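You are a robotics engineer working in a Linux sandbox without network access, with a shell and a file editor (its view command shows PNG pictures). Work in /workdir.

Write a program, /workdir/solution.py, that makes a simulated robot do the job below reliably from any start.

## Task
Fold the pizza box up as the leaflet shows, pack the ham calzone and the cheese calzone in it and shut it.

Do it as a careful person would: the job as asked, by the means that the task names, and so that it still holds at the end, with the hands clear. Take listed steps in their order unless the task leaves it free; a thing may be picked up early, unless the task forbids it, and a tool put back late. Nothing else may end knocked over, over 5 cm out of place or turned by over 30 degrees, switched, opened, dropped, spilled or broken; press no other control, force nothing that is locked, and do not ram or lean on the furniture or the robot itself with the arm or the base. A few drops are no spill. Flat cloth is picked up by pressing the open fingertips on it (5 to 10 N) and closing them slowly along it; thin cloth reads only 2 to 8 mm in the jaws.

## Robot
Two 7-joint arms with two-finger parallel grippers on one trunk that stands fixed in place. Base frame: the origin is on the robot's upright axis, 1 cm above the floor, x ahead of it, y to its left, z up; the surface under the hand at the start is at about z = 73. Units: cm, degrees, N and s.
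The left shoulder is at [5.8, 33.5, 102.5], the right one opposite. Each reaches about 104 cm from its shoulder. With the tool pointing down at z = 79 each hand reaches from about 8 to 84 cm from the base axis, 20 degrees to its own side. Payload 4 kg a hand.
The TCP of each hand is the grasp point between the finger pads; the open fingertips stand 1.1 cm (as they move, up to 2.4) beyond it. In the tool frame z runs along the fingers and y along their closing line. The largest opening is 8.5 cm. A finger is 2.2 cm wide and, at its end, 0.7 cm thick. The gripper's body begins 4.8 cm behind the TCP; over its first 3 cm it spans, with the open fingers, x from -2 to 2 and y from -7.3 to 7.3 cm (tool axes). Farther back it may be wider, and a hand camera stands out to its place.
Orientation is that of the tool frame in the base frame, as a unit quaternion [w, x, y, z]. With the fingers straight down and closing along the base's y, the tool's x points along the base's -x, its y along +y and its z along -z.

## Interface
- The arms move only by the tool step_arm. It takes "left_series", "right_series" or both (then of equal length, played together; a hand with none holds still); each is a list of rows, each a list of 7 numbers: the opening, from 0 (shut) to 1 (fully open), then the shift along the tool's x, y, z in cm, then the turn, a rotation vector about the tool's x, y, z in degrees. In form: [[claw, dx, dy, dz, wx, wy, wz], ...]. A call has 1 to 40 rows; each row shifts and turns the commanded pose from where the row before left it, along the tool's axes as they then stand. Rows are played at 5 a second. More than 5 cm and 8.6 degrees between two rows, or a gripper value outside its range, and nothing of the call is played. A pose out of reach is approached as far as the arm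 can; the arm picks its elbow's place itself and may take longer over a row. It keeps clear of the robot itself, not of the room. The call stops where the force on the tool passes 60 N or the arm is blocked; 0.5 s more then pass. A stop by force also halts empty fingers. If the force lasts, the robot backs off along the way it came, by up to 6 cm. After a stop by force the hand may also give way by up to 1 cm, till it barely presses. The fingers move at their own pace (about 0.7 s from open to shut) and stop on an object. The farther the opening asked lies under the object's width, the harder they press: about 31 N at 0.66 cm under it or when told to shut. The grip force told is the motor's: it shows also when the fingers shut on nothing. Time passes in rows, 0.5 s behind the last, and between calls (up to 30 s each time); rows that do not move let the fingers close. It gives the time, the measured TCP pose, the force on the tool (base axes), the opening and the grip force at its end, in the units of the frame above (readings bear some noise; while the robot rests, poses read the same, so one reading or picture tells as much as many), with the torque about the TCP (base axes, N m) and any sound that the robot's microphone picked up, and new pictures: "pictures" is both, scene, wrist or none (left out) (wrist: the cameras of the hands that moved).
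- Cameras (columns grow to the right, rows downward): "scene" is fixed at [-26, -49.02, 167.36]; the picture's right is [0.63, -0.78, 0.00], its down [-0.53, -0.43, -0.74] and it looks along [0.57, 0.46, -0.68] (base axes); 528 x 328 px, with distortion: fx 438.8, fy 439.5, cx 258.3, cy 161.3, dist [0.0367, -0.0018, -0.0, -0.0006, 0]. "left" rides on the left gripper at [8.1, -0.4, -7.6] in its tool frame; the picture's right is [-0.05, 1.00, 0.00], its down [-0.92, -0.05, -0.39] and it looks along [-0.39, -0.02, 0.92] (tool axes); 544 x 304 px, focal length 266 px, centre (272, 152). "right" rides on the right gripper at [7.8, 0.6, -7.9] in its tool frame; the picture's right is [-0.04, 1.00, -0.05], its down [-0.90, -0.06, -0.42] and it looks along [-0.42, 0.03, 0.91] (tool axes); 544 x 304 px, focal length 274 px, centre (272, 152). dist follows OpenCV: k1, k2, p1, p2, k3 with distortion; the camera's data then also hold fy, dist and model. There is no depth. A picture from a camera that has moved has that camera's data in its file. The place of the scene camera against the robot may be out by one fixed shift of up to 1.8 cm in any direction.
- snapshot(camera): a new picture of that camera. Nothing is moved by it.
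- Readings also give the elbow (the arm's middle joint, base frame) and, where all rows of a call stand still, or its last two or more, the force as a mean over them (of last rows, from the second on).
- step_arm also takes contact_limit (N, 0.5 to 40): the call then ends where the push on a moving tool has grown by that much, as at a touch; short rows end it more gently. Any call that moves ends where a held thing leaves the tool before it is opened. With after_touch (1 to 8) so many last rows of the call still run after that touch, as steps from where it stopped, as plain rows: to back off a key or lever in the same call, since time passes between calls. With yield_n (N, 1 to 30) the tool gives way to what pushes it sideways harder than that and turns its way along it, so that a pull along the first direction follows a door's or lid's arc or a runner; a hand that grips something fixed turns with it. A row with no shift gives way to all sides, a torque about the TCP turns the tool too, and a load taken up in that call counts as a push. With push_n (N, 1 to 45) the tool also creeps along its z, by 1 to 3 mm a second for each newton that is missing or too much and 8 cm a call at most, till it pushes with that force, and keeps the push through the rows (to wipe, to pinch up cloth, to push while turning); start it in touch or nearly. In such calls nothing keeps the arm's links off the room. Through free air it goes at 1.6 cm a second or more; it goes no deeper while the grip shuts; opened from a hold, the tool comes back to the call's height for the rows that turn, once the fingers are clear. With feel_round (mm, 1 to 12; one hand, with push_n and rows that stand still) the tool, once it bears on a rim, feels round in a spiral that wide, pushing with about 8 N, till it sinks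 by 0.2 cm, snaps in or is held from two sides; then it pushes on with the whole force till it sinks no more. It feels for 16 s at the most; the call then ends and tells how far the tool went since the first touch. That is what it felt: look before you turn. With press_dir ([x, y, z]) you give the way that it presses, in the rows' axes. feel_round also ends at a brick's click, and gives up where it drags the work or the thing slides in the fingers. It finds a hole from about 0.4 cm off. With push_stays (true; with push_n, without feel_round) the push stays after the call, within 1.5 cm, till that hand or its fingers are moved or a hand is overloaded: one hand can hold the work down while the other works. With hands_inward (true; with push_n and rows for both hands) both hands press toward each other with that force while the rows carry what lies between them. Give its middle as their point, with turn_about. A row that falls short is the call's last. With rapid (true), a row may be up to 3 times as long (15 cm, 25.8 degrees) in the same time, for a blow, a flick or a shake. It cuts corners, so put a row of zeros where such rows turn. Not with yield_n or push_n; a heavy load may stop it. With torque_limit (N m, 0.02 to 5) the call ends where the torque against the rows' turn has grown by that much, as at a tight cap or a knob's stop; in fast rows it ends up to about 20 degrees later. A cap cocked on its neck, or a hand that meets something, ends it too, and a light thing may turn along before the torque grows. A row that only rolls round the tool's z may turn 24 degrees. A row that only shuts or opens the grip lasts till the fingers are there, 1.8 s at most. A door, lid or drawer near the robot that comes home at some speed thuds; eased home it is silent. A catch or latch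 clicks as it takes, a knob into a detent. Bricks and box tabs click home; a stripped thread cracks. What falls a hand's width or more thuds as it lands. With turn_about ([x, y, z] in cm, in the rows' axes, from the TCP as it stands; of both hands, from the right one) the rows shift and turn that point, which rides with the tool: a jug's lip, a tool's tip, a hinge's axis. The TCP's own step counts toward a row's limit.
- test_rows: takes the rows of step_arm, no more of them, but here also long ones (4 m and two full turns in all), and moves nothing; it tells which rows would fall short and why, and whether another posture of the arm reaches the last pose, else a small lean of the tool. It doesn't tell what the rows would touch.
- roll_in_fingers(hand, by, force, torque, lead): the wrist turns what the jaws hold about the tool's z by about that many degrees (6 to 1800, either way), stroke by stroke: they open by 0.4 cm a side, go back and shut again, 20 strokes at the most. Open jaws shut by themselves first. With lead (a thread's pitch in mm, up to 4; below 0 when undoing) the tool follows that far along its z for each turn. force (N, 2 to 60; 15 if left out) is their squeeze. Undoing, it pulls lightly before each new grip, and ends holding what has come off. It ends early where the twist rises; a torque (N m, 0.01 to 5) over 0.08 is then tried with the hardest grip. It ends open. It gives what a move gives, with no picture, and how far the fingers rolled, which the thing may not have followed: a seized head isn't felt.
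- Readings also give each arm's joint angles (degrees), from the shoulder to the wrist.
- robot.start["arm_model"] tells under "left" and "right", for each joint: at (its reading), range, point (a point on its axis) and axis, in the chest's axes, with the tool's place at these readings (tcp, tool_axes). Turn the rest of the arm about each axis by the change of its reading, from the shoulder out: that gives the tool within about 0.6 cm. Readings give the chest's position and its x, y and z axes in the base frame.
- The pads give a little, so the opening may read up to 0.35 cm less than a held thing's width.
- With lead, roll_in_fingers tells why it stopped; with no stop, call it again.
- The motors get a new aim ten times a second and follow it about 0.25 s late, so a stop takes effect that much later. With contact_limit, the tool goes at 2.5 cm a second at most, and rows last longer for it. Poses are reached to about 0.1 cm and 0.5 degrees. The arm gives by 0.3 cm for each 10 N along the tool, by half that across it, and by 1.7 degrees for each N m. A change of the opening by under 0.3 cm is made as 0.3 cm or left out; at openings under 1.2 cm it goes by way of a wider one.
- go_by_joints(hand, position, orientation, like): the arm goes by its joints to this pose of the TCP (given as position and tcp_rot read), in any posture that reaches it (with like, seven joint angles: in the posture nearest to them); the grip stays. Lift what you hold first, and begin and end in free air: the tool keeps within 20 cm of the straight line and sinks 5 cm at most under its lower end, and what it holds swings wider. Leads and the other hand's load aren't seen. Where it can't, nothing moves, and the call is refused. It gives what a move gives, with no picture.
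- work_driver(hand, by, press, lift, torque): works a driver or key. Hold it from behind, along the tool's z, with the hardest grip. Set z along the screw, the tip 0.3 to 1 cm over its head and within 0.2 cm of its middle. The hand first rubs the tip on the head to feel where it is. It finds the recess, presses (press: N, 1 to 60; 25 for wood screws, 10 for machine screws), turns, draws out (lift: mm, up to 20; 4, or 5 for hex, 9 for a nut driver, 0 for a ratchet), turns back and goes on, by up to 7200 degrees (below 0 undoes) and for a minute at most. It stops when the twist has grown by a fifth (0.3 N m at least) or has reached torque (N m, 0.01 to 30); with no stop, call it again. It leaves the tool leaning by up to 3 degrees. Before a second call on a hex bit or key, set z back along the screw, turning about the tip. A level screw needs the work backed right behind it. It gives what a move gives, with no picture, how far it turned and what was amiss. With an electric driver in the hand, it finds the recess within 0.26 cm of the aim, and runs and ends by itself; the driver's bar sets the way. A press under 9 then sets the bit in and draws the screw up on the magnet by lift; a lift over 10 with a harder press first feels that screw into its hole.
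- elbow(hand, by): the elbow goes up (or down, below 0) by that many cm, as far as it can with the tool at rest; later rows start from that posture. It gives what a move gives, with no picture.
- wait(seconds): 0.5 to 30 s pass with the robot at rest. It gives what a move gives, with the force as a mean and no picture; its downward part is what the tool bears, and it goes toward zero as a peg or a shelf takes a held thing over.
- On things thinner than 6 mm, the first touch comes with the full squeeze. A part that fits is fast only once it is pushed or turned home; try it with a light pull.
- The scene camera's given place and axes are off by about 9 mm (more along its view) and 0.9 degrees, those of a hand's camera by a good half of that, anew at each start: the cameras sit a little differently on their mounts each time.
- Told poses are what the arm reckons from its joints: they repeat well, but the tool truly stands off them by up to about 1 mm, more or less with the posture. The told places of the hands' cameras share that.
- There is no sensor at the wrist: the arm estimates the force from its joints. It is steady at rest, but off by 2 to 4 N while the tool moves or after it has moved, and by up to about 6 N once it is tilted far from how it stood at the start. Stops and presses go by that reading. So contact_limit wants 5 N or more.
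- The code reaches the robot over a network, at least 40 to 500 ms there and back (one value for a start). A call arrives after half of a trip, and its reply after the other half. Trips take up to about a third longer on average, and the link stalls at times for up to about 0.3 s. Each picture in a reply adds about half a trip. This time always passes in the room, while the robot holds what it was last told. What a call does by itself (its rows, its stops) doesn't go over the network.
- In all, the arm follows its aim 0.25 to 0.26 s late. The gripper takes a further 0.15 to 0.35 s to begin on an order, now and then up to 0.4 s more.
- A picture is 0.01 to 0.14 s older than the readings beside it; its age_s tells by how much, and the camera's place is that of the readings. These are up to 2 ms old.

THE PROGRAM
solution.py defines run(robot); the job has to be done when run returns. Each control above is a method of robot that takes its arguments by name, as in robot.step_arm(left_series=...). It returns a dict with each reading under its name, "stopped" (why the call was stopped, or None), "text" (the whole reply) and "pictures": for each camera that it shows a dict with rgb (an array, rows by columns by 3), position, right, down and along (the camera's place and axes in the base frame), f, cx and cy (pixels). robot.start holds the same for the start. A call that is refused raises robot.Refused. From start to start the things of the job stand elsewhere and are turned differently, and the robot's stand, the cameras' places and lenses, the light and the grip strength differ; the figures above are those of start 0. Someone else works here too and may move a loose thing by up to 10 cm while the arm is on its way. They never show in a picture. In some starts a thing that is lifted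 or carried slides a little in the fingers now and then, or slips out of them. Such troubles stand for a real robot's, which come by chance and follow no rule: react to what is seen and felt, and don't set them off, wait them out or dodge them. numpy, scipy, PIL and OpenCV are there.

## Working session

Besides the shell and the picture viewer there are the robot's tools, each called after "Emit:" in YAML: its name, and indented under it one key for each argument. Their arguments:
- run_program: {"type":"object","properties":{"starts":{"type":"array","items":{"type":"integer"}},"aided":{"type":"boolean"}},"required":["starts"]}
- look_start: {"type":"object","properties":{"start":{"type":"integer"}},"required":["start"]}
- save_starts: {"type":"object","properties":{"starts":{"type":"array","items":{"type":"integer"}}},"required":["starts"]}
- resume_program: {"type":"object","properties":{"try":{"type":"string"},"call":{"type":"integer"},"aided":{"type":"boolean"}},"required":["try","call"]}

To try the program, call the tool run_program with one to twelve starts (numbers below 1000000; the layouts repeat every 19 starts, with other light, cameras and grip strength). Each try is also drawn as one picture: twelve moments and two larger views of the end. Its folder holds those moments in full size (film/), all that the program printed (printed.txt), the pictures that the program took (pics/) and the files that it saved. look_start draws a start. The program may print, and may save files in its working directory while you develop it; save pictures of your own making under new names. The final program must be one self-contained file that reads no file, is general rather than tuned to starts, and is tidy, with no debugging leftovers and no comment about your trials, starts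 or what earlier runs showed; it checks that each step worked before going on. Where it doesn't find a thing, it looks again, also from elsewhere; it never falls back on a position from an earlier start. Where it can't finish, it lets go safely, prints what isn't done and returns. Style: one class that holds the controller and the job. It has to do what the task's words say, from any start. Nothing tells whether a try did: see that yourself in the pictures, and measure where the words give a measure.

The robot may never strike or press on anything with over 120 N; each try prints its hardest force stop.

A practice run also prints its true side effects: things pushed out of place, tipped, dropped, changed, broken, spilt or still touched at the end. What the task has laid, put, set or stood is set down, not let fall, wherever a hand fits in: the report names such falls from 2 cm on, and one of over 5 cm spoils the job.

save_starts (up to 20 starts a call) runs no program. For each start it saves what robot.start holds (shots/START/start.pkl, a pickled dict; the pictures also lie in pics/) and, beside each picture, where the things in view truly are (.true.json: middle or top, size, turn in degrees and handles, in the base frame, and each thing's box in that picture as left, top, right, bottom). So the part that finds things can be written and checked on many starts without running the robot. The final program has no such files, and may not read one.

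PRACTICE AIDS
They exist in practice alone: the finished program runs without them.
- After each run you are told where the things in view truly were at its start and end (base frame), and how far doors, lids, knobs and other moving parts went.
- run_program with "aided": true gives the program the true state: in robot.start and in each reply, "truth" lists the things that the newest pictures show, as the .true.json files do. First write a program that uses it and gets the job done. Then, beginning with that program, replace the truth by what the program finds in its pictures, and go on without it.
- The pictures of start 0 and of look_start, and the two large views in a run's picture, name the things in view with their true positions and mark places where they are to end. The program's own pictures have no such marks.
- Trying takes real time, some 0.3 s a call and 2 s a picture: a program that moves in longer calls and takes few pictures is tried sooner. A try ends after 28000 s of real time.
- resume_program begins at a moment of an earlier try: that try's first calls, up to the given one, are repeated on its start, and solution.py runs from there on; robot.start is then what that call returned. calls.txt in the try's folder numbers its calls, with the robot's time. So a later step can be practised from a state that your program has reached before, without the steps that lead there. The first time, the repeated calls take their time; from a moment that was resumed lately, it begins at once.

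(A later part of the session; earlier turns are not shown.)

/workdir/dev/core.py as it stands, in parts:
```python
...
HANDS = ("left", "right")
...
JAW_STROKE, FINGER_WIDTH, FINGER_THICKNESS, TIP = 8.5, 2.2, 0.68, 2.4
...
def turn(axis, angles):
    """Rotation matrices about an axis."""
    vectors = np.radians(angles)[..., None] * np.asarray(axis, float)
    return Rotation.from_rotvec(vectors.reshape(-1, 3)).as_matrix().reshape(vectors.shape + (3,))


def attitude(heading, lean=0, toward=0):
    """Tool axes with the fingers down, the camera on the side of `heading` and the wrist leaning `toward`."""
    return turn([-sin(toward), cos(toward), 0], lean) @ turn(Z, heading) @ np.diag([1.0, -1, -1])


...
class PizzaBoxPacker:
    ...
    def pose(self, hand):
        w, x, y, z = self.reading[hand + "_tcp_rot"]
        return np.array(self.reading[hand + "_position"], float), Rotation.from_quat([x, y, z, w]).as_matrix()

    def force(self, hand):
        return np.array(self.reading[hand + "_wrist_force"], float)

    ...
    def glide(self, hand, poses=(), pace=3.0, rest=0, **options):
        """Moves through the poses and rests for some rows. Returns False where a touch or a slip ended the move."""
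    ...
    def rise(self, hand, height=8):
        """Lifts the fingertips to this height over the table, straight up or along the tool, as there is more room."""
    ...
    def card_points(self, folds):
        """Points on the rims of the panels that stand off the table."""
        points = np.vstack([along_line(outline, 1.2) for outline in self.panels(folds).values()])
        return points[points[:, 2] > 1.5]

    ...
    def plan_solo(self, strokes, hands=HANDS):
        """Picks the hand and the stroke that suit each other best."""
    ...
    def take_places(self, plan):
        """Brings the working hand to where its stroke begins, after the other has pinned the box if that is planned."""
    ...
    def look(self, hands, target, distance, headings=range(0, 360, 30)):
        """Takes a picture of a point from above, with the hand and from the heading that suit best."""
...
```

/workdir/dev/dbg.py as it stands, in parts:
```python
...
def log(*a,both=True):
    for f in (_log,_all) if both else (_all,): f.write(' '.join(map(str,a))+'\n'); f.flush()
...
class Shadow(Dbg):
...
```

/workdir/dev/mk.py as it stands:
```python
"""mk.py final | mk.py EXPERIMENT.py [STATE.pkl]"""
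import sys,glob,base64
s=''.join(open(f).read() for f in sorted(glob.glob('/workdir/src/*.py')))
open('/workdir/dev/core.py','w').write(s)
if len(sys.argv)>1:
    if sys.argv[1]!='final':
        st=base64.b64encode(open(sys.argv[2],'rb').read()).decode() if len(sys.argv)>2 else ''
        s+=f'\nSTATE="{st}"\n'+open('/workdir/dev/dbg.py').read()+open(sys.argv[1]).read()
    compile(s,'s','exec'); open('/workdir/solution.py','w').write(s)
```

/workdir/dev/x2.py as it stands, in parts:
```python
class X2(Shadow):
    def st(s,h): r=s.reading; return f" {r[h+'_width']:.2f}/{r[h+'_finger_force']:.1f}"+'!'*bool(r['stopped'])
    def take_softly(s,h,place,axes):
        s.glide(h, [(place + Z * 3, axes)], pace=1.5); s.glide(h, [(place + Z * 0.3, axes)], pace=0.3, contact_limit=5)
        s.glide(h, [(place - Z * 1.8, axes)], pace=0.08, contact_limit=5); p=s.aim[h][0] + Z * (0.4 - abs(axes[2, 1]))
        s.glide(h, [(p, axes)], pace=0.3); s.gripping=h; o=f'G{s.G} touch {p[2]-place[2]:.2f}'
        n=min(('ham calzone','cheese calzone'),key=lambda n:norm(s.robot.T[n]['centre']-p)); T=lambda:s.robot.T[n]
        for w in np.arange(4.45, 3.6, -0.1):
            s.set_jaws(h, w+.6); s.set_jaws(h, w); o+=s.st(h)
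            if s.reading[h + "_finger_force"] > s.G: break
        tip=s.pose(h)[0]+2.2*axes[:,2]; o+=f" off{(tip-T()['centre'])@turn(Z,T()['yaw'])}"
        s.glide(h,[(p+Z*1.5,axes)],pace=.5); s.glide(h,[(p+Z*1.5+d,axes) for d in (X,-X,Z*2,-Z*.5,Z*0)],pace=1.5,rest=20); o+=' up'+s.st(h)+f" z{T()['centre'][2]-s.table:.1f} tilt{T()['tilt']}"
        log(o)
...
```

Emit:
run_program:
  starts: [44,41,32,34]
  aided: true

```text
start 44: the program ran to its end; ended at 70 s after 22 calls; force stops 0; side effects: none; picture: runs/073_start44/film.png
truly, at the start (base frame, cm): pizza box middle [43.0, 18.3, 75.0], turned -45.0 degrees; ham calzone middle [51.7, -8.1, 77.2], turned 126.0 degrees; pizza box inside top [43.1, 18.5, 75.2], turned -45.0 degrees; cheese calzone middle [41.5, -10.2, 77.2], turned 56.0 degrees; pizza box back wall middle [49.9, 25.3, 75.0], turned to -0.0 degrees (shut 90.0, open 0.0); baking board middle [46.7, -8.9, 75.4], turned -88.0 degrees; pizza box left back ear middle [43.0, 32.2, 75.0], turned to 0.0 degrees (shut 90.0, open 0.0); pizza box lid middle [56.5, 31.8, 75.0], turned to 0.0 degrees (shut 90.0, open 0.0); pizza box left side middle [36.0, 25.3, 75.0], turned to 0.0 degrees (shut 90.0, open 0.0); pizza box left lid wing middle [50.5, 38.3, 75.0], turned to 0.0 degrees (shut 90.0, open 0.0); pizza box right back ear middle [56.8, 18.3, 75.0], turned to 0.0 degrees (shut 90.0, open 0.0); pizza box right side middle [49.9, 11.4, 75.0], turned to 0.0 degrees (shut 90.0, open 0.0); pizza box right lid wing middle [62.9, 25.8, 75.0], turned to 0.0 degrees (shut 90.0, open 0.0); pizza box front wall middle [36.0, 11.4, 75.0], turned to -0.0 degrees (shut 90.0, open 0.0); pizza box lid flap middle [62.8, 38.1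, 75.0], turned to 0.0 degrees (shut 90.0, open 0.0); pizza box right front ear middle [42.8, 4.3, 75.0], turned to -0.0 degrees (shut 90.0, open 0.0)
truly, at the end (base frame, cm): pizza box middle [43.0, 18.3, 75.1], turned -45.0 degrees; ham calzone middle [51.7, -8.1, 77.2], turned 126.0 degrees; pizza box inside top [43.1, 18.5, 75.2], turned -45.0 degrees; cheese calzone middle [41.5, -10.2, 77.2], turned 56.0 degrees; baking board middle [46.7, -8.9, 75.4], turned -88.0 degrees; pizza box right front ear middle [42.8, 4.3, 75.0], turned to -0.0 degrees (shut 90.0, open 0.0); pizza box inner wall middle [32.5, 7.9, 75.0], turned to 0.0 degrees (shut 90.0, open 0.0); pizza box wall top middle [34.2, 9.6, 75.0], turned to 0.0 degrees (shut 90.0, open 0.0); pizza box right side middle [49.9, 11.4, 75.1], turned to 0.0 degrees (shut 90.0, open 0.0); pizza box front wall middle [36.0, 11.4, 75.0], turned to -0.0 degrees (shut 90.0, open 0.0); pizza box right back ear middle [56.8, 18.3, 75.1], turned to 0.0 degrees (shut 90.0, open 0.0); pizza box left front ear middle [28.9, 18.2, 75.0], turned to -0.0 degrees (shut 90.0, open 0.0); pizza box back wall middle [49.9, 25.3, 75.1], turned to -0.0 degrees (shut 90.0, open 0.0); pizza box left side middle [36.0, 25.3, 75.1], turned to 0.0 degrees (shut 90.0, open 0.0); pizza box right lid wing middle [62.9, 25.8, 75.0], turned to 0.0 degrees (shut 90.0, open 0.0)
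truly, parts that move: pizza box back wall turns from 90 (shut) to 0 (open) degrees: -0 at the start, -0 to -0 on the way, -0 at the end; pizza box left back ear turns from 90 (shut) to 0 (open) degrees: 0 at the start, 0 to 0 on the way, 0 at the end; pizza box lid turns from 90 (shut) to 0 (open) degrees: 0 at the start, 0 to 0 on the way, 0 at the end; pizza box left side turns from 90 (shut) to 0 (open) degrees: 0 at the start, 0 to 0 on the way, 0 at the end; pizza box left lid wing turns from 90 (shut) to 0 (open) degrees: 0 at the start, 0 to 0 on the way, 0 at the end; pizza box right back ear turns from 90 (shut) to 0 (open) degrees: 0 at the start, 0 to 0 on the way, 0 at the end; pizza box right side turns from 90 (shut) to 0 (open) degrees: 0 at the start, 0 to 0 on the way, 0 at the end; pizza box right lid wing turns from 90 (shut) to 0 (open) degrees: 0 at the start, 0 to 0 on the way, 0 at the end

start 41: the program ran to its end; ended at 58 s after 22 calls; force stops 0; side effects: none; picture: runs/073_start41/film.png
truly, at the start (base frame, cm): pizza box middle [55.8, 29.1, 73.8], turned -25.0 degrees; ham calzone middle [76.3, 6.2, 75.9], turned -60.0 degrees; pizza box inside top [55.8, 29.2, 74.0], turned -25.0 degrees; cheese calzone middle [83.7, 8.6, 75.9], turned -70.0 degrees; pizza box left back ear middle [50.9, 42.0, 73.8], turned to 0.0 degrees (shut 90.0, open 0.0); pizza box left side middle [46.8, 33.2, 73.8], turned to 0.0 degrees (shut 90.0, open 0.0); pizza box back wall middle [59.9, 38.0, 73.8], turned to -0.0 degrees (shut 90.0, open 0.0); pizza box left lid wing middle [55.8, 50.4, 73.8], turned to 0.0 degrees (shut 90.0, open 0.0); pizza box left front ear middle [42.7, 24.0, 73.8], turned to -0.0 degrees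 (shut 90.0, open 0.0); pizza box lid middle [63.7, 46.5, 73.8], turned to 0.0 degrees (shut 90.0, open 0.0); pizza box front wall middle [51.7, 20.1, 73.8], turned to -0.0 degrees (shut 90.0, open 0.0); pizza box inner wall middle [49.6, 15.6, 73.8], turned to 0.0 degrees (shut 90.0, open 0.0); pizza box right back ear middle [68.7, 33.9, 73.8], turned to 0.0 degrees (shut 90.0, open 0.0); pizza box right side middle [64.7, 25.0, 73.8], turned to 0.0 degrees (shut 90.0, open 0.0); pizza box wall top middle [50.6, 17.9, 73.8], turned to 0.0 degrees (shut 90.0, open 0.0); pizza box right lid wing middle [71.9, 43.0, 73.8], turned to 0.0 degrees (shut 90.0, open 0.0)
truly, at the end (base frame, cm): pizza box middle [55.8, 29.1, 73.9], turned -25.0 degrees; ham calzone middle [76.3, 6.2, 75.9], turned -60.0 degrees; pizza box inside top [55.8, 29.2, 74.0], turned -25.0 degrees; cheese calzone middle [83.7, 8.6, 75.9], turned -70.0 degrees; baking board middle [81.5, 7.6, 74.2], turned -70.0 degrees; pizza box right side middle [64.7, 25.0, 73.9], turned to 0.0 degrees (shut 90.0, open 0.0); pizza box right front ear middle [60.5, 15.9, 73.8], turned to -0.0 degrees (shut 90.0, open 0.0); pizza box right back ear middle [68.7, 33.9, 73.9], turned to 0.0 degrees (shut 90.0, open 0.0); pizza box front wall middle [51.7, 20.1, 73.8], turned to -0.0 degrees (shut 90.0, open 0.0); pizza box wall top middle [50.6, 17.9, 73.8], turned to -0.0 degrees (shut 90.0, open 0.0); pizza box inner wall middle [49.6, 15.6, 73.8], turned to 0.0 degrees (shut 90.0, open 0.0); pizza box back wall middle [59.9, 38.0, 73.9], turned to -0.0 degrees (shut 90.0, open 0.0); pizza box right lid wing middle [71.9, 43.0, 73.8], turned to 0.0 degrees (shut 90.0, open 0.0); box leaflet middle [103.9,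 35.8, 87.0], turned -82.0 degrees; pizza box lid middle [63.7, 46.5, 73.8], turned to -0.0 degrees (shut 90.0, open 0.0)
truly, parts that move: pizza box left back ear turns from 90 (shut) to 0 (open) degrees: 0 at the start, 0 to 0 on the way, 0 at the end; pizza box left side turns from 90 (shut) to 0 (open) degrees: 0 at the start, 0 to 0 on the way, 0 at the end; pizza box back wall turns from 90 (shut) to 0 (open) degrees: -0 at the start, -0 to -0 on the way, -0 at the end; pizza box left lid wing turns from 90 (shut) to 0 (open) degrees: 0 at the start, 0 to 0 on the way, 0 at the end; pizza box left front ear turns from 90 (shut) to 0 (open) degrees: -0 at the start, -0 to -0 on the way, -0 at the end; pizza box lid turns from 90 (shut) to 0 (open) degrees: 0 at the start, 0 to 0 on the way, -0 at the end; pizza box front wall turns from 90 (shut) to 0 (open) degrees: -0 at the start, -0 to -0 on the way, -0 at the end; pizza box inner wall turns from 90 (shut) to 0 (open) degrees: 0 at the start, 0 to 0 on the way, 0 at the end

start 32: the program ran to its end; ended at 57 s after 21 calls; force stops 0; side effects: none; picture: runs/073_start32/film.png
truly, at the start (base frame, cm): pizza box middle [56.8, 14.8, 73.4], turned -101.0 degrees; ham calzone middle [70.0, -11.2, 75.5], turned 156.0 degrees; pizza box inside top [56.9, 14.8, 73.6], turned -101.0 degrees; cheese calzone middle [81.3, -9.4, 75.5], turned -67.0 degrees; pizza box left front ear middle [48.9, 26.4, 73.4], turned to -0.0 degrees (shut 90.0, open 0.0); pizza box front wall middle [47.1, 16.7, 73.4], turned to -0.0 degrees (shut 90.0, open 0.0); pizza box wall top middle [44.7, 17.2, 73.4], turned to -0.0 degrees (shut 90.0, open 0.0); pizza box inner wall middle [42.3,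 17.7, 73.4], turned to -0.0 degrees (shut 90.0, open 0.0); pizza box left side middle [58.7, 24.4, 73.4], turned to 0.0 degrees (shut 90.0, open 0.0); pizza box right side middle [54.8, 5.2, 73.4], turned to 0.0 degrees (shut 90.0, open 0.0); baking board middle [75.4, -11.7, 73.8], turned 98.0 degrees; pizza box right back ear middle [64.4, 3.3, 73.4], turned to 0.0 degrees (shut 90.0, open 0.0); pizza box right front ear middle [45.0, 7.2, 73.4], turned to -0.0 degrees (shut 90.0, open 0.0); pizza box left back ear middle [68.3, 22.5, 73.4], turned to 0.0 degrees (shut 90.0, open 0.0); pizza box back wall middle [66.4, 12.9, 73.4], turned to -0.0 degrees (shut 90.0, open 0.0); pizza box right lid wing middle [74.0, 2.3, 73.4], turned to 0.0 degrees (shut 90.0, open 0.0)
truly, at the end (base frame, cm): pizza box middle [56.8, 14.8, 73.5], turned -101.0 degrees; ham calzone middle [70.0, -11.2, 75.5], turned 156.0 degrees; pizza box inside top [56.9, 14.8, 73.6], turned -101.0 degrees; cheese calzone middle [81.3, -9.4, 75.5], turned -67.0 degrees; pizza box left front ear middle [48.9, 26.4, 73.4], turned to -0.0 degrees (shut 90.0, open 0.0); pizza box inner wall middle [42.3, 17.7, 73.4], turned to -0.0 degrees (shut 90.0, open 0.0); pizza box wall top middle [44.7, 17.2, 73.4], turned to -0.0 degrees (shut 90.0, open 0.0); pizza box front wall middle [47.1, 16.7, 73.4], turned to -0.0 degrees (shut 90.0, open 0.0); baking board middle [75.4, -11.7, 73.8], turned 98.0 degrees; pizza box left side middle [58.7, 24.4, 73.5], turned to 0.0 degrees (shut 90.0, open 0.0); pizza box right front ear middle [45.0, 7.2, 73.4], turned to -0.0 degrees (shut 90.0, open 0.0); pizza box right lid wing middle [74.0, 2.3, 73.4], turned to 0.0 degrees (shut 90.0, open 0.0); pizza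 box right back ear middle [64.4, 3.3, 73.5], turned to 0.0 degrees (shut 90.0, open 0.0); pizza box left back ear middle [68.3, 22.5, 73.5], turned to 0.0 degrees (shut 90.0, open 0.0); pizza box right side middle [54.8, 5.2, 73.5], turned to 0.0 degrees (shut 90.0, open 0.0); pizza box lid middle [75.5, 11.0, 73.4], turned to -0.0 degrees (shut 90.0, open 0.0)
truly, parts that move: pizza box left front ear turns from 90 (shut) to 0 (open) degrees: -0 at the start, -0 to -0 on the way, -0 at the end; pizza box front wall turns from 90 (shut) to 0 (open) degrees: -0 at the start, -0 to -0 on the way, -0 at the end; pizza box wall top turns from 90 (shut) to 0 (open) degrees: -0 at the start, -0 to -0 on the way, -0 at the end; pizza box inner wall turns from 90 (shut) to 0 (open) degrees: -0 at the start, -0 to -0 on the way, -0 at the end; pizza box left side turns from 90 (shut) to 0 (open) degrees: 0 at the start, 0 to 0 on the way, 0 at the end; pizza box right side turns from 90 (shut) to 0 (open) degrees: 0 at the start, 0 to 0 on the way, 0 at the end; pizza box right back ear turns from 90 (shut) to 0 (open) degrees: 0 at the start, 0 to 0 on the way, 0 at the end; pizza box right front ear turns from 90 (shut) to 0 (open) degrees: -0 at the start, -0 to -0 on the way, -0 at the end

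start 34: the program ran to its end; ended at 58 s after 22 calls; force stops 0; side effects: none; picture: runs/073_start34/film.png
truly, at the start (base frame, cm): pizza box middle [61.4, 24.6, 73.4], turned -48.0 degrees; ham calzone middle [75.0, 2.5, 75.5], turned 154.0 degrees; pizza box inside top [61.5, 24.7, 73.5], turned -48.0 degrees; cheese calzone middle [82.5, 7.9, 75.5], turned -48.0 degrees; pizza box left side middle [54.9, 32.0, 73.4], turned to 0.0 degrees (shut 90.0, open 0.0); pizza box left back ear middle [62.2, 38.4, 73.4], turned to 0.0 degrees (shut 90.0, open 0.0); pizza box left front ear middle [47.4, 25.3, 73.4], turned to -0.0 degrees (shut 90.0, open 0.0); pizza box back wall middle [68.7, 31.1, 73.4], turned to -0.0 degrees (shut 90.0, open 0.0); pizza box left lid wing middle [70.0, 44.1, 73.4], turned to 0.0 degrees (shut 90.0, open 0.0); pizza box front wall middle [54.0, 18.1, 73.4], turned to -0.0 degrees (shut 90.0, open 0.0); pizza box lid middle [75.7, 37.3, 73.4], turned to 0.0 degrees (shut 90.0, open 0.0); pizza box wall top middle [52.2, 16.4, 73.4], turned to -0.0 degrees (shut 90.0, open 0.0); pizza box inner wall middle [50.3, 14.8, 73.4], turned to -0.0 degrees (shut 90.0, open 0.0); pizza box right side middle [67.9, 17.3, 73.4], turned to 0.0 degrees (shut 90.0, open 0.0); pizza box right back ear middle [75.2, 23.8, 73.4], turned to 0.0 degrees (shut 90.0, open 0.0); pizza box right front ear middle [60.4, 10.6, 73.4], turned to -0.0 degrees (shut 90.0, open 0.0)
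truly, at the end (base frame, cm): pizza box middle [61.4, 24.6, 73.4], turned -48.0 degrees; ham calzone middle [75.0, 2.5, 75.5], turned 154.0 degrees; pizza box inside top [61.5, 24.7, 73.5], turned -48.0 degrees; cheese calzone middle [82.5, 7.9, 75.5], turned -48.0 degrees; pizza box right side middle [67.9, 17.3, 73.4], turned to -0.0 degrees (shut 90.0, open 0.0); baking board middle [79.5, 4.7, 73.7], turned 96.0 degrees; pizza box right back ear middle [75.2, 23.8, 73.4], turned to 0.0 degrees (shut 90.0, open 0.0); pizza box right front ear middle [60.4, 10.6, 73.4], turned to -0.0 degrees (shut 90.0, open 0.0); pizza box back wall middle [68.7, 31.1, 73.4], turned to -0.0 degrees (shut 90.0, open 0.0); pizza box front wall middle [54.0, 18.1, 73.4], turned to -0.0 degrees (shut 90.0, open 0.0); pizza box right lid wing middle [81.8, 30.9, 73.4], turned to 0.0 degrees (shut 90.0, open 0.0); pizza box wall top middle [52.2, 16.4, 73.4], turned to -0.0 degrees (shut 90.0, open 0.0); pizza box inner wall middle [50.3, 14.8, 73.4], turned to -0.0 degrees (shut 90.0, open 0.0); pizza box lid middle [75.7, 37.3, 73.4], turned to 0.0 degrees (shut 90.0, open 0.0); pizza box left side middle [54.9, 32.0, 73.4], turned to -0.0 degrees (shut 90.0, open 0.0); pizza box left back ear middle [62.2, 38.4, 73.4], turned to 0.0 degrees (shut 90.0, open 0.0)
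truly, parts that move: pizza box left side turns from 90 (shut) to 0 (open) degrees: 0 at the start, 0 to 0 on the way, -0 at the end; pizza box left back ear turns from 90 (shut) to 0 (open) degrees: 0 at the start, 0 to 0 on the way, 0 at the end; pizza box left front ear turns from 90 (shut) to 0 (open) degrees: -0 at the start, -0 to -0 on the way, -0 at the end; pizza box back wall turns from 90 (shut) to 0 (open) degrees: -0 at the start, -0 to -0 on the way, -0 at the end; pizza box left lid wing turns from 90 (shut) to 0 (open) degrees: 0 at the start, 0 to 0 on the way, 0 at the end; pizza box front wall turns from 90 (shut) to 0 (open) degrees: -0 at the start, -0 to -0 on the way, -0 at the end; pizza box lid turns from 90 (shut) to 0 (open) degrees: 0 at the start, 0 to 0 on the way, 0 at the end; pizza box wall top turns from 90 (shut) to 0 (open) degrees: -0 at the start, -0 to -0 on the way, -0 at the end
```

```bash
cd /workdir && for s in 44 41 32 34; do echo "-- $s"; grep -v "changed by as\|survey" runs/073_start$s/log.txt | cut -c1-220; done
```

```text
-- 44
11 touch_blank  r c0.1 lean 0 
  track 13 0.78 moved[-0.2  0.7 -0.2] err[-0.6  0.3 -0.2]
  inspect 18 0.95 err[ 0.1 -0.  -0.1] 
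, berth in product(self.loose, self.berths or BERTHS)), key=rank)
  File "solution.py", line 1232, in <genexpr>
    return min((self.plan_carry(calzone, berth, [other for other in self.packed + self.loose if other is not calzone])
  File "solution.py", line 1218, in plan_carry
    if min(self.gap(balls, np.vstack([card, food + Z * 2]), 0.6, first=2).min(), norm(swept[:, None] - card).min() - 1) > 0:
    return umr_minimum(a, axis, None, out, keepdims, initial, where)
ValueError: zero-size array to reduction operation minimum which has no identity

-- 41
11 touch_blank  l c0.2 lean 0 
  inspect 19 0.97 err[-0.  -0.1 -0. ] 
, berth in product(self.loose, self.berths or BERTHS)), key=rank)
  File "solution.py", line 1232, in <genexpr>
    return min((self.plan_carry(calzone, berth, [other for other in self.packed + self.loose if other is not calzone])
  File "solution.py", line 1218, in plan_carry
    if min(self.gap(balls, np.vstack([card, food + Z * 2]), 0.6, first=2).min(), norm(swept[:, None] - card).min() - 1) > 0:
    return umr_minimum(a, axis, None, out, keepdims, initial, where)
ValueError: zero-size array to reduction operation minimum which has no identity

-- 32
11 touch_blank  l c0.2 lean 0 
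  inspect 19 0.95 err[ 0.   0.  -0.1] 
, berth in product(self.loose, self.berths or BERTHS)), key=rank)
  File "solution.py", line 1232, in <genexpr>
    return min((self.plan_carry(calzone, berth, [other for other in self.packed + self.loose if other is not calzone])
  File "solution.py", line 1218, in plan_carry
    if min(self.gap(balls, np.vstack([card, food + Z * 2]), 0.6, first=2).min(), norm(swept[:, None] - card).min() - 1) > 0:
    return umr_minimum(a, axis, None, out, keepdims, initial, where)
ValueError: zero-size array to reduction operation minimum which has no identity

-- 34
11 touch_blank  l c0.2 lean 0 
  inspect 19 0.96 err[ 0.   0.  -0.1] 
, berth in product(self.loose, self.berths or BERTHS)), key=rank)
  File "solution.py", line 1232, in <genexpr>
    return min((self.plan_carry(calzone, berth, [other for other in self.packed + self.loose if other is not calzone])
  File "solution.py", line 1218, in plan_carry
    if min(self.gap(balls, np.vstack([card, food + Z * 2]), 0.6, first=2).min(), norm(swept[:, None] - card).min() - 1) > 0:
    return umr_minimum(a, axis, None, out, keepdims, initial, where)
ValueError: zero-size array to reduction operation minimum which has no identity
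```

```bash
cd /workdir && python3 - <<'EOF'
p='dev/x2.py'; s=open(p).read()
s=s.replace("class X2(Shadow):\n","class X2(Shadow):\n    def card_points(s,f): return np.vstack([super().card_points(f),(0,0,-30)])\n")
open(p,'w').write(s)
EOF
python3 dev/mk.py dev/x2.py
```

```text
(no output)
```

Emit:
run_program:
  starts: [44,41,32,34]
  aided: true

```text
start 44: the program ran to its end; ended at 280 s after 114 calls; force stops 0; side effects: calzone broken; picture: runs/074_start44/film.png
truly, at the start (base frame, cm): pizza box middle [43.0, 18.3, 75.0], turned -45.0 degrees; ham calzone middle [51.7, -8.1, 77.2], turned 126.0 degrees; pizza box inside top [43.1, 18.5, 75.2], turned -45.0 degrees; cheese calzone middle [41.5, -10.2, 77.2], turned 56.0 degrees; pizza box back wall middle [49.9, 25.3, 75.0], turned to -0.0 degrees (shut 90.0, open 0.0); baking board middle [46.7, -8.9, 75.4], turned -88.0 degrees; pizza box left back ear middle [43.0, 32.2, 75.0], turned to 0.0 degrees (shut 90.0, open 0.0); pizza box lid middle [56.5, 31.8, 75.0], turned to 0.0 degrees (shut 90.0, open 0.0); pizza box left side middle [36.0, 25.3, 75.0], turned to 0.0 degrees (shut 90.0, open 0.0); pizza box left lid wing middle [50.5, 38.3, 75.0], turned to 0.0 degrees (shut 90.0, open 0.0); pizza box right back ear middle [56.8, 18.3, 75.0], turned to 0.0 degrees (shut 90.0, open 0.0); pizza box right side middle [49.9, 11.4, 75.0], turned to 0.0 degrees (shut 90.0, open 0.0); pizza box right lid wing middle [62.9, 25.8, 75.0], turned to 0.0 degrees (shut 90.0, open 0.0); pizza box front wall middle [36.0, 11.4, 75.0], turned to -0.0 degrees (shut 90.0, open 0.0); pizza box lid flap middle [62.8, 38.1, 75.0], turned to 0.0 degrees (shut 90.0, open 0.0); pizza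 box right front ear middle [42.8, 4.3, 75.0], turned to -0.0 degrees (shut 90.0, open 0.0)
truly, at the end (base frame, cm): pizza box middle [43.0, 18.3, 75.0], turned -45.0 degrees; ham calzone middle [41.4, 20.7, 76.5], turned 42.0 degrees; pizza box inside top [43.1, 18.5, 75.2], turned -45.0 degrees; cheese calzone middle [45.1, 16.2, 76.5], turned 42.0 degrees; pizza box front wall middle [36.0, 11.4, 75.1], turned to 0.0 degrees (shut 90.0, open 0.0); pizza box left side middle [36.0, 25.3, 75.1], turned to 0.0 degrees (shut 90.0, open 0.0); pizza box wall top middle [34.2, 9.6, 75.1], turned to -0.0 degrees (shut 90.0, open 0.0); pizza box left front ear middle [28.9, 18.2, 75.1], turned to 0.0 degrees (shut 90.0, open 0.0); pizza box inner wall middle [32.5, 7.9, 75.1], turned to -0.0 degrees (shut 90.0, open 0.0); pizza box right side middle [49.9, 11.4, 75.0], turned to 0.0 degrees (shut 90.0, open 0.0); pizza box back wall middle [49.9, 25.3, 75.0], turned to 0.0 degrees (shut 90.0, open 0.0); pizza box right front ear middle [42.8, 4.3, 75.1], turned to 0.0 degrees (shut 90.0, open 0.0); pizza box left back ear middle [43.0, 32.2, 75.1], turned to 0.0 degrees (shut 90.0, open 0.0); pizza box right back ear middle [56.8, 18.3, 75.0], turned to 0.0 degrees (shut 90.0, open 0.0); pizza box lid middle [56.5, 31.8, 75.0], turned to -0.0 degrees (shut 90.0, open 0.0); pizza box left lid wing middle [50.5, 38.3, 75.0], turned to 0.0 degrees (shut 90.0, open 0.0)
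truly, parts that move: pizza box back wall turns from 90 (shut) to 0 (open) degrees: -0 at the start, -0 to -0 on the way, 0 at the end; pizza box left back ear turns from 90 (shut) to 0 (open) degrees: 0 at the start, 0 to 0 on the way, 0 at the end; pizza box lid turns from 90 (shut) to 0 (open) degrees: 0 at the start, 0 to 0 on the way, -0 at the end; pizza box left side turns from 90 (shut) to 0 (open) degrees: 0 at the start, 0 to 0 on the way, 0 at the end; pizza box left lid wing turns from 90 (shut) to 0 (open) degrees: 0 at the start, 0 to 0 on the way, 0 at the end; pizza box right back ear turns from 90 (shut) to 0 (open) degrees: 0 at the start, 0 to 0 on the way, 0 at the end; pizza box right side turns from 90 (shut) to 0 (open) degrees: 0 at the start, 0 to 0 on the way, 0 at the end; pizza box right lid wing turns from 90 (shut) to 0 (open) degrees: 0 at the start, 0 to 0 on the way, 0 at the end

start 41: the program ran to its end; ended at 203 s after 95 calls; force stops 0; side effects: none; picture: runs/074_start41/film.png
truly, at the start (base frame, cm): pizza box middle [55.8, 29.1, 73.8], turned -25.0 degrees; ham calzone middle [76.3, 6.2, 75.9], turned -60.0 degrees; pizza box inside top [55.8, 29.2, 74.0], turned -25.0 degrees; cheese calzone middle [83.7, 8.6, 75.9], turned -70.0 degrees; pizza box left back ear middle [50.9, 42.0, 73.8], turned to 0.0 degrees (shut 90.0, open 0.0); pizza box left side middle [46.8, 33.2, 73.8], turned to 0.0 degrees (shut 90.0, open 0.0); pizza box back wall middle [59.9, 38.0, 73.8], turned to -0.0 degrees (shut 90.0, open 0.0); pizza box left lid wing middle [55.8, 50.4, 73.8], turned to 0.0 degrees (shut 90.0, open 0.0); pizza box left front ear middle [42.7, 24.0, 73.8], turned to -0.0 degrees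 (shut 90.0, open 0.0); pizza box lid middle [63.7, 46.5, 73.8], turned to 0.0 degrees (shut 90.0, open 0.0); pizza box front wall middle [51.7, 20.1, 73.8], turned to -0.0 degrees (shut 90.0, open 0.0); pizza box inner wall middle [49.6, 15.6, 73.8], turned to 0.0 degrees (shut 90.0, open 0.0); pizza box right back ear middle [68.7, 33.9, 73.8], turned to 0.0 degrees (shut 90.0, open 0.0); pizza box right side middle [64.7, 25.0, 73.8], turned to 0.0 degrees (shut 90.0, open 0.0); pizza box wall top middle [50.6, 17.9, 73.8], turned to 0.0 degrees (shut 90.0, open 0.0); pizza box right lid wing middle [71.9, 43.0, 73.8], turned to 0.0 degrees (shut 90.0, open 0.0)
truly, at the end (base frame, cm): pizza box middle [55.8, 29.1, 73.8], turned -25.0 degrees; ham calzone middle [53.3, 30.5, 75.3], turned -117.0 degrees; pizza box inside top [55.8, 29.2, 74.0], turned -25.0 degrees; cheese calzone middle [58.8, 27.9, 75.3], turned -112.0 degrees; pizza box back wall middle [59.9, 38.0, 73.8], turned to 0.0 degrees (shut 90.0, open 0.0); pizza box right side middle [64.7, 25.0, 73.8], turned to 0.0 degrees (shut 90.0, open 0.0); pizza box right back ear middle [68.7, 33.9, 73.8], turned to 0.0 degrees (shut 90.0, open 0.0); pizza box left side middle [46.8, 33.2, 73.8], turned to 0.0 degrees (shut 90.0, open 0.0); pizza box left back ear middle [50.9, 42.0, 73.8], turned to 0.0 degrees (shut 90.0, open 0.0); pizza box front wall middle [51.7, 20.1, 73.8], turned to 0.0 degrees (shut 90.0, open 0.0); pizza box lid middle [63.7, 46.5, 73.8], turned to -0.0 degrees (shut 90.0, open 0.0); pizza box wall top middle [50.6, 17.9, 73.9], turned to -0.0 degrees (shut 90.0, open 0.0); pizza box right front ear middle [60.5, 15.9, 73.9], turned to 0.0 degrees (shut 90.0, open 0.0); pizza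 box left front ear middle [42.7, 24.0, 73.9], turned to 0.0 degrees (shut 90.0, open 0.0); pizza box right lid wing middle [71.9, 43.0, 73.8], turned to 0.0 degrees (shut 90.0, open 0.0); pizza box inner wall middle [49.6, 15.6, 73.9], turned to -0.0 degrees (shut 90.0, open 0.0)
truly, parts that move: pizza box left back ear turns from 90 (shut) to 0 (open) degrees: 0 at the start, 0 to 0 on the way, 0 at the end; pizza box left side turns from 90 (shut) to 0 (open) degrees: 0 at the start, 0 to 0 on the way, 0 at the end; pizza box back wall turns from 90 (shut) to 0 (open) degrees: -0 at the start, -0 to -0 on the way, 0 at the end; pizza box left lid wing turns from 90 (shut) to 0 (open) degrees: 0 at the start, 0 to 0 on the way, 0 at the end; pizza box left front ear turns from 90 (shut) to 0 (open) degrees: -0 at the start, -0 to -0 on the way, 0 at the end; pizza box lid turns from 90 (shut) to 0 (open) degrees: 0 at the start, 0 to 0 on the way, -0 at the end; pizza box front wall turns from 90 (shut) to 0 (open) degrees: -0 at the start, -0 to -0 on the way, 0 at the end; pizza box inner wall turns from 90 (shut) to 0 (open) degrees: 0 at the start, 0 to 0 on the way, -0 at the end

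start 32: the program ran to its end; ended at 256 s after 114 calls; force stops 0; side effects: calzone broken; the hand isn't clear of calzone; picture: runs/074_start32/film.png
truly, at the start (base frame, cm): pizza box middle [56.8, 14.8, 73.4], turned -101.0 degrees; ham calzone middle [70.0, -11.2, 75.5], turned 156.0 degrees; pizza box inside top [56.9, 14.8, 73.6], turned -101.0 degrees; cheese calzone middle [81.3, -9.4, 75.5], turned -67.0 degrees; pizza box left front ear middle [48.9, 26.4, 73.4], turned to -0.0 degrees (shut 90.0, open 0.0); pizza box front wall middle [47.1, 16.7, 73.4], turned to -0.0 degrees (shut 90.0, open 0.0); pizza box wall top middle [44.7, 17.2, 73.4], turned to -0.0 degrees (shut 90.0, open 0.0); pizza box inner wall middle [42.3, 17.7, 73.4], turned to -0.0 degrees (shut 90.0, open 0.0); pizza box left side middle [58.7, 24.4, 73.4], turned to 0.0 degrees (shut 90.0, open 0.0); pizza box right side middle [54.8, 5.2, 73.4], turned to 0.0 degrees (shut 90.0, open 0.0); baking board middle [75.4, -11.7, 73.8], turned 98.0 degrees; pizza box right back ear middle [64.4, 3.3, 73.4], turned to 0.0 degrees (shut 90.0, open 0.0); pizza box right front ear middle [45.0, 7.2, 73.4], turned to -0.0 degrees (shut 90.0, open 0.0); pizza box left back ear middle [68.3, 22.5, 73.4], turned to 0.0 degrees (shut 90.0, open 0.0); pizza box back wall middle [66.4, 12.9, 73.4], turned to -0.0 degrees (shut 90.0, open 0.0); pizza box right lid wing middle [74.0, 2.3, 73.4], turned to 0.0 degrees (shut 90.0, open 0.0)
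truly, at the end (base frame, cm): pizza box middle [56.8, 14.8, 73.4], turned -101.0 degrees; ham calzone middle [56.8, 11.8, 74.9], turned 170.0 degrees; pizza box inside top [56.9, 14.8, 73.6], turned -101.0 degrees; cheese calzone middle [81.3, -9.4, 75.5], turned -67.0 degrees; baking board middle [75.4, -11.7, 73.8], turned 98.0 degrees; pizza box right lid wing middle [74.0, 2.3, 73.4], turned to 0.0 degrees (shut 90.0, open 0.0); pizza box lid flap middle [84.2, 9.3, 73.4], turned to 0.0 degrees (shut 90.0, open 0.0); pizza box right back ear middle [64.4, 3.3, 73.5], turned to 0.0 degrees (shut 90.0, open 0.0); pizza box lid middle [75.5, 11.0, 73.4], turned to 0.0 degrees (shut 90.0, open 0.0); box leaflet middle [102.3, 1.4, 86.6], turned -101.0 degrees; pizza box back wall middle [66.4, 12.9, 73.4], turned to -0.0 degrees (shut 90.0, open 0.0); pizza box left lid wing middle [77.5, 19.6, 73.4], turned to 0.0 degrees (shut 90.0, open 0.0); pizza box right side middle [54.8, 5.2, 73.4], turned to 0.0 degrees (shut 90.0, open 0.0); pizza box left back ear middle [68.3, 22.5, 73.5], turned to 0.0 degrees (shut 90.0, open 0.0); pizza box right front ear middle [45.0, 7.2, 73.5], turned to 0.0 degrees (shut 90.0, open 0.0); pizza box left side middle [58.7, 24.4, 73.4], turned to -0.0 degrees (shut 90.0, open 0.0)
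truly, parts that move: pizza box left front ear turns from 90 (shut) to 0 (open) degrees: -0 at the start, -0 to -0 on the way, -0 at the end; pizza box front wall turns from 90 (shut) to 0 (open) degrees: -0 at the start, -0 to -0 on the way, 0 at the end; pizza box wall top turns from 90 (shut) to 0 (open) degrees: -0 at the start, -0 to -0 on the way, -0 at the end; pizza box inner wall turns from 90 (shut) to 0 (open) degrees: -0 at the start, -0 to -0 on the way, -0 at the end; pizza box left side turns from 90 (shut) to 0 (open) degrees: 0 at the start, 0 to 0 on the way, -0 at the end; pizza box right side turns from 90 (shut) to 0 (open) degrees: 0 at the start, 0 to 0 on the way, 0 at the end; pizza box right back ear turns from 90 (shut) to 0 (open) degrees: 0 at the start, 0 to 0 on the way, 0 at the end; pizza box right front ear turns from 90 (shut) to 0 (open) degrees: -0 at the start, -0 to -0 on the way, 0 at the end

start 34: the program ran to its end; ended at 627 s after 300 calls; force stops 0; side effects: calzone broken; picture: runs/074_start34/film.png
truly, at the start (base frame, cm): pizza box middle [61.4, 24.6, 73.4], turned -48.0 degrees; ham calzone middle [75.0, 2.5, 75.5], turned 154.0 degrees; pizza box inside top [61.5, 24.7, 73.5], turned -48.0 degrees; cheese calzone middle [82.5, 7.9, 75.5], turned -48.0 degrees; pizza box left side middle [54.9, 32.0, 73.4], turned to 0.0 degrees (shut 90.0, open 0.0); pizza box left back ear middle [62.2, 38.4, 73.4], turned to 0.0 degrees (shut 90.0, open 0.0); pizza box left front ear middle [47.4, 25.3, 73.4], turned to -0.0 degrees (shut 90.0, open 0.0); pizza box back wall middle [68.7, 31.1, 73.4], turned to -0.0 degrees (shut 90.0, open 0.0); pizza box left lid wing middle [70.0, 44.1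, 73.4], turned to 0.0 degrees (shut 90.0, open 0.0); pizza box front wall middle [54.0, 18.1, 73.4], turned to -0.0 degrees (shut 90.0, open 0.0); pizza box lid middle [75.7, 37.3, 73.4], turned to 0.0 degrees (shut 90.0, open 0.0); pizza box wall top middle [52.2, 16.4, 73.4], turned to -0.0 degrees (shut 90.0, open 0.0); pizza box inner wall middle [50.3, 14.8, 73.4], turned to -0.0 degrees (shut 90.0, open 0.0); pizza box right side middle [67.9, 17.3, 73.4], turned to 0.0 degrees (shut 90.0, open 0.0); pizza box right back ear middle [75.2, 23.8, 73.4], turned to 0.0 degrees (shut 90.0, open 0.0); pizza box right front ear middle [60.4, 10.6, 73.4], turned to -0.0 degrees (shut 90.0, open 0.0)
truly, at the end (base frame, cm): pizza box middle [61.4, 24.6, 73.4], turned -48.0 degrees; ham calzone middle [59.9, 27.1, 74.8], turned -137.0 degrees; pizza box inside top [61.5, 24.7, 73.5], turned -48.0 degrees; cheese calzone middle [63.6, 22.6, 74.8], turned 42.0 degrees; pizza box front wall middle [54.0, 18.1, 73.4], turned to 0.0 degrees (shut 90.0, open 0.0); pizza box wall top middle [52.2, 16.4, 73.4], turned to -0.0 degrees (shut 90.0, open 0.0); pizza box right side middle [67.9, 17.3, 73.4], turned to 0.0 degrees (shut 90.0, open 0.0); pizza box inner wall middle [50.3, 14.8, 73.4], turned to -0.0 degrees (shut 90.0, open 0.0); pizza box left side middle [54.9, 32.0, 73.4], turned to 0.0 degrees (shut 90.0, open 0.0); pizza box right front ear middle [60.4, 10.6, 73.4], turned to 0.0 degrees (shut 90.0, open 0.0); pizza box left front ear middle [47.4, 25.3, 73.4], turned to 0.0 degrees (shut 90.0, open 0.0); pizza box back wall middle [68.7, 31.1, 73.4], turned to 0.0 degrees (shut 90.0, open 0.0); pizza box right back ear middle [75.2, 23.8, 73.4], turned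 to 0.0 degrees (shut 90.0, open 0.0); pizza box left back ear middle [62.2, 38.4, 73.4], turned to 0.0 degrees (shut 90.0, open 0.0); pizza box lid middle [75.7, 37.3, 73.4], turned to -0.0 degrees (shut 90.0, open 0.0); pizza box right lid wing middle [81.8, 30.9, 73.4], turned to -0.0 degrees (shut 90.0, open 0.0)
truly, parts that move: pizza box left side turns from 90 (shut) to 0 (open) degrees: 0 at the start, 0 to 0 on the way, 0 at the end; pizza box left back ear turns from 90 (shut) to 0 (open) degrees: 0 at the start, 0 to 0 on the way, 0 at the end; pizza box left front ear turns from 90 (shut) to 0 (open) degrees: -0 at the start, -0 to -0 on the way, 0 at the end; pizza box back wall turns from 90 (shut) to 0 (open) degrees: -0 at the start, -0 to -0 on the way, 0 at the end; pizza box left lid wing turns from 90 (shut) to 0 (open) degrees: 0 at the start, 0 to 0 on the way, 0 at the end; pizza box front wall turns from 90 (shut) to 0 (open) degrees: -0 at the start, -0 to -0 on the way, 0 at the end; pizza box lid turns from 90 (shut) to 0 (open) degrees: 0 at the start, 0 to 0 on the way, -0 at the end; pizza box wall top turns from 90 (shut) to 0 (open) degrees: -0 at the start, -0 to -0 on the way, -0 at the end
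```

```bash
cd /workdir && for s in 44 41 32 34; do echo "-- $s"; grep -v "changed by as\|survey\|touch_bl" runs/074_start$s/log.txt | cut -c1-220 | tail -12; done
```

```text
-- 44
  track 13 0.79 moved[-0.3  0.8 -0.2] err[-0.7  0.3 -0.2]
  inspect 18 0.95 err[ 0.1  0.  -0. ] 
22 pack [51.7 -8.6 75.8] 129 -2.9 r c3.7 l0 spin-84 h5.7
G3.5 touch -0.05 4.51/1.9 4.44/2.4 4.38/2.8 4.27/3.9 off[-0.   0.  -1.2] up 4.27/3.5 z3.7 tilt0
  inspect 50 0.96 err[ 0.1 -0.2  0.2] 
52 pack [ 41.4 -10.5  75.8] 57 2.9 r c3.7 l8 spin-12 h5.7
G3.5 touch -0.07 4.51/1.3 4.48/2.4 4.38/3.3 4.30/4.1 off[-0.2  0.1 -1. ] up 4.17/0.0 z2.4 tilt0
  inspect 78 0.95 err[ 0.2 -0.2 -0.3] 
80 pack [ 40.8 -10.6  75.8] 57 2.9 l c3.9 l8 spin-13 h5.7
G3.5 touch 0.00 4.48/0.8 4.41/1.1 4.27/0.9 4.23/2.4 4.13/2.3 4.09/3.5 3.99/4.4 off[-0.1 -0.  -1. ] up 3.99/3.5 z3.8 tilt1
  inspect 114 0.95 err[ 0.1 -0.  -0.1] 
-- 41
  inspect 19 0.97 err[-0.  -0.1  0. ] 
21 pack [76.4  6.  74.7] 297 -2.9 l c6.7 l16 spin-52 h5.7
G4.5 touch -0.11 4.56/2.0 4.44/2.7 4.32/0.8 4.28/4.3 4.20/5.5 off[ 0.2 -0.  -0.8] up 4.20/5.1 z3.7 tilt1
  inspect 48 0.94 err[-0.1 -0.1 -0. ] 
52 pack [83.6  8.6 74.7] 288 2.9 l c8.6 l28 spin-43 h5.7
!! 55 a calzone is not where it was < pack_one pack_one
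  inspect 58 0.94 err[-0.1 -0.1  0.1] 
62 pack [83.5  8.6 74.7] 288 2.9 l c8.6 l28 spin-43 h5.7
G4.5 touch -0.09 4.51/0.1 4.39/0.1 4.32/1.0 4.24/2.0 4.15/2.6 4.12/3.4 4.04/6.6 off[ 0.3 -0.3 -0.4] up 4.04/5.7 z3.7 tilt2
  inspect 95 0.96 err[-0.1  0.  -0. ] 
-- 32
  inspect 19 0.96 err[ 0.   0.1 -0.1] 
21 pack [ 69.9 -11.4  74.3] 156 -2.9 r c4.6 l8 spin12 h5.7
G5.5 touch -0.13 4.43/1.8 4.32/3.6 4.40/3.8 4.32/6.3 off[ 0.2  0.1 -0.8] up 4.08/0.1 z2.2 tilt0
  inspect 49 0.95 err[0.  0.  0.1] 
53 pack [ 70.  -11.6  74.3] 153 2.9 r c3.4 l0 spin16 h5.7
G5.5 touch -0.13 4.48/1.8 4.43/1.9 4.35/2.7 4.29/3.6 4.21/4.4 4.13/5.3 3.92/4.9 3.81/5.9 off[ 0.2  0.1 -1.1] up 3.81/5.4 z3.7 tilt0
  inspect 89 0.96 err[0.  0.1 0. ] 
94 pack [81.3 -9.3 74.3] 294 -2.9 l c10.5 l38 spin55 h5.7
!! 99 the left arm has no room for its move < pack_one pack_one take_softly glide
  inspect 103 0.95 err[-0.1 -0.1 -0.2] 
108 pack [81.3 -9.5 74.3] 291 -2.9 l c11.6 l39 spin57 h5.7
!! 113 the left arm has no room for its move < pack_one pack_one take_softly glide
-- 34
158 pack [83.1  7.8 74.3] 312 2.9 l c6.8 l27 spin90 h5.7
G6.5 touch -0.09 4.48/0.1 4.35/0.1 4.29/0.1 4.16/0.1 4.06/0.0 3.97/0.0 3.87/0.1 3.78/0.0 3.68/0.1 off[ 1.6  6.6 -0.7] up 3.68/0.0 z2.2 tilt1
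  inspect 192 0.95 err[ 0.1 -0.  -0.3] 
194 pack [78.2  3.8 74.3] 318 2.9 l c5.9 l16 spin84 h5.7
G6.5 touch -0.13 4.45/0.1 4.42/0.2 4.32/0.1 4.22/1.3 4.13/1.3 4.06/2.0 3.87/12.5 off[ 0.4  0.1 -0.9] up 3.84/0.1! z2.2 tilt1
  inspect 225 0.95 err[ 0.1 -0.  -0.3] 
227 pack [78.4  3.9 74.3] 321 2.9 l c5.8 l16 spin81 h5.7
G6.5 touch -0.11 4.51/0.1 4.35/1.0 4.29/0.3 4.19/0.7 4.13/1.7 4.03/2.7 3.97/2.8 3.87/5.0 3.97/0.0 off[-0.1  0.1 -0.9] up 3.65/0.1 z2.2 tilt1
  inspect 263 0.96 err[ 0.1 -0.  -0.3] 
265 pack [78.8  3.9 74.3] 321 2.9 l c6.0 l16 spin81 h5.7
G6.5 touch -0.11 4.48/0.1 4.42/0.1 4.32/0.1 4.19/0.2 4.03/0.6 3.97/0.3 3.90/0.7 3.81/1.5 3.78/2.2 off[ 0.3  0.  -0.8] up 3.78/1.4 z3.5 tilt6
  inspect 300 0.94 err[ 0.1  0.  -0.3] 
```

```bash
cd /workdir && cat > dev/x3.py <<'EOF'
def main(robot):
    s=Shadow(robot); s.robot.loud=False
    s.obstacles={k:v for k,v in s.obstacles.items() if 'food' not in k and 'board' not in k}
    s.card_points=lambda f:np.array([(0,0,-30.)])
    def true(name):
        t=s.robot.T[name]; return SimpleNamespace(place=np.array([*t['centre'][:2],s.table+1]),yaw=t['yaw'])
    s.look(HANDS,s.patches[0],30)
    N=['ham calzone','cheese calzone']; n=min(N,key=lambda n:true(n).place[0]); log(s.robot.T[n],s.robot.T['baking board'])
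    c=true(n); u=turn(Z,c.yaw)@Y
    P=lambda d,z,a:(c.place*(1,1,0)+u*d+Z*(z+TIP),a)
    strokes=[([P(d,s.table+z,attitude(c.yaw+hd)) for d,z in ((0,9),(-4,1),(4,1))],0,attitude(c.yaw+hd)) for hd in (90,270)]
    plan=s.plan_solo(strokes); s.take_places(plan); h,a=plan.hand,plan.tag
    s.glide(h,[P(-4,s.table+8,a),P(-4,s.table+2,a)],pace=1); s.glide(h,[P(-4,s.table,a)],pace=.05,contact_limit=5); z0=s.pose(h)[0][2]-TIP; log('board',z0,s.force(h))
    s.glide(h,[P(-4,z0+4,a)],pace=1)
    for z in (.08,.16,.25,.35,.5,.8,1.2,1.7):
        o=f'z {z}'
        for sg in (1,-1):
            c=true(n); u=turn(Z,c.yaw)@Y; e=3.0-z*.6
            s.glide(h,[P(sg*4,z0+4,a),P(sg*4,z0+1,a)],pace=1.5); s.glide(h,[P(sg*4,z0+z,a),P(sg*e,z0+z,a)],pace=.15)
            p=s.pose(h)[0]; o+=f" {sg}: {abs((p-true(n).place)@u)-1.1:.2f} (z {p[2]-TIP-z0:.2f} mv {(true(n).place-c.place)@u:.2f})"
            s.glide(h,[P(sg*4,z0+z+.5,a),P(sg*4,z0+4,a)],pace=1.5)
        log(o)
    c=true(n)
    for hd in (0,180):
        a2=attitude(c.yaw+hd); pl=s.plan_solo([([(c.place+turn(Z,c.yaw+hd)@X*-7+Z*7,a2)],0,0)])
    s.rise(h); s.look([h],c.place,14); s.robot.snapshot(camera='scene')
EOF
python3 dev/mk.py dev/x3.py runs/058_start29/state16.pkl
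```

```text
(no output)
```

Emit:
resume_program:
  try: "058_start29"
  call: 16
  aided: true

```text
start 29: the program ran to its end; ended at 179 s after 59 calls; force stops 0; side effects: none; picture: runs/075_start29/film.png
truly, at the start (base frame, cm): pizza box middle [50.1, 11.2, 73.7], turned -59.0 degrees; ham calzone middle [65.9, -8.0, 75.9], turned -34.0 degrees; pizza box inside top [50.3, 11.3, 73.8], turned -59.0 degrees; cheese calzone middle [74.9, -9.8, 75.9], turned 115.0 degrees; pizza box right front ear middle [46.6, -2.4, 73.7], turned to -0.0 degrees (shut 90.0, open 0.0); pizza box left back ear middle [53.4, 24.7, 73.7], turned to 0.0 degrees (shut 90.0, open 0.0); pizza box left side middle [45.0, 19.6, 73.7], turned to 0.0 degrees (shut 90.0, open 0.0); baking board middle [70.3, -9.8, 74.1], turned -98.0 degrees; pizza box right side middle [55.2, 2.8, 73.7], turned to 0.0 degrees (shut 90.0, open 0.0); pizza box left lid wing middle [62.2, 28.8, 73.7], turned to 0.0 degrees (shut 90.0, open 0.0); pizza box back wall middle [58.5, 16.3, 73.7], turned to -0.0 degrees (shut 90.0, open 0.0); pizza box left front ear middle [36.5, 14.4, 73.7], turned to -0.0 degrees (shut 90.0, open 0.0); pizza box inner wall middle [37.5, 3.6, 73.7], turned to -0.0 degrees (shut 90.0, open 0.0); pizza box wall top middle [39.6, 4.8, 73.7], turned to -0.0 degrees (shut 90.0, open 0.0); pizza box front wall middle [41.7, 6.1, 73.7], turned to -0.0 degrees (shut 90.0, open 0.0); pizza box lid middle [66.5, 21.1, 73.7], turned to 0.0 degrees (shut 90.0, open 0.0)
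truly, at the end (base frame, cm): pizza box middle [50.1, 11.2, 73.7], turned -59.0 degrees; ham calzone middle [66.4, -7.1, 75.9], turned -33.0 degrees; pizza box inside top [50.3, 11.3, 73.8], turned -59.0 degrees; cheese calzone middle [74.9, -9.8, 75.9], turned 115.0 degrees; baking board middle [70.3, -9.8, 74.1], turned -98.0 degrees; pizza box right side middle [55.2, 2.8, 73.7], turned to 0.0 degrees (shut 90.0, open 0.0); pizza box right front ear middle [46.6, -2.4, 73.7], turned to -0.0 degrees (shut 90.0, open 0.0); pizza box right back ear middle [63.5, 7.9, 73.7], turned to 0.0 degrees (shut 90.0, open 0.0); pizza box front wall middle [41.7, 6.1, 73.7], turned to -0.0 degrees (shut 90.0, open 0.0); pizza box right lid wing middle [71.3, 13.7, 73.7], turned to 0.0 degrees (shut 90.0, open 0.0); pizza box wall top middle [39.6, 4.9, 73.7], turned to -0.0 degrees (shut 90.0, open 0.0); pizza box back wall middle [58.5, 16.3, 73.7], turned to -0.0 degrees (shut 90.0, open 0.0); pizza box inner wall middle [37.5, 3.6, 73.7], turned to -0.0 degrees (shut 90.0, open 0.0); pizza box left side middle [45.0, 19.6, 73.7], turned to 0.0 degrees (shut 90.0, open 0.0); pizza box left back ear middle [53.4, 24.7, 73.7], turned to 0.0 degrees (shut 90.0, open 0.0); pizza box left front ear middle [36.5, 14.4, 73.7], turned to -0.0 degrees (shut 90.0, open 0.0)
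truly, parts that move: pizza box right front ear turns from 90 (shut) to 0 (open) degrees: -0 at the start, -0 to -0 on the way, -0 at the end; pizza box left back ear turns from 90 (shut) to 0 (open) degrees: 0 at the start, 0 to 0 on the way, 0 at the end; pizza box left side turns from 90 (shut) to 0 (open) degrees: 0 at the start, 0 to 0 on the way, 0 at the end; pizza box right side turns from 90 (shut) to 0 (open) degrees: 0 at the start, 0 to 0 on the way, 0 at the end; pizza box left lid wing turns from 90 (shut) to 0 (open) degrees: 0 at the start, 0 to 0 on the way, 0 at the end; pizza box back wall turns from 90 (shut) to 0 (open) degrees: -0 at the start, -0 to -0 on the way, -0 at the end; pizza box left front ear turns from 90 (shut) to 0 (open) degrees: -0 at the start, -0 to -0 on the way, -0 at the end; pizza box inner wall turns from 90 (shut) to 0 (open) degrees: -0 at the start, -0 to -0 on the way, -0 at the end
```

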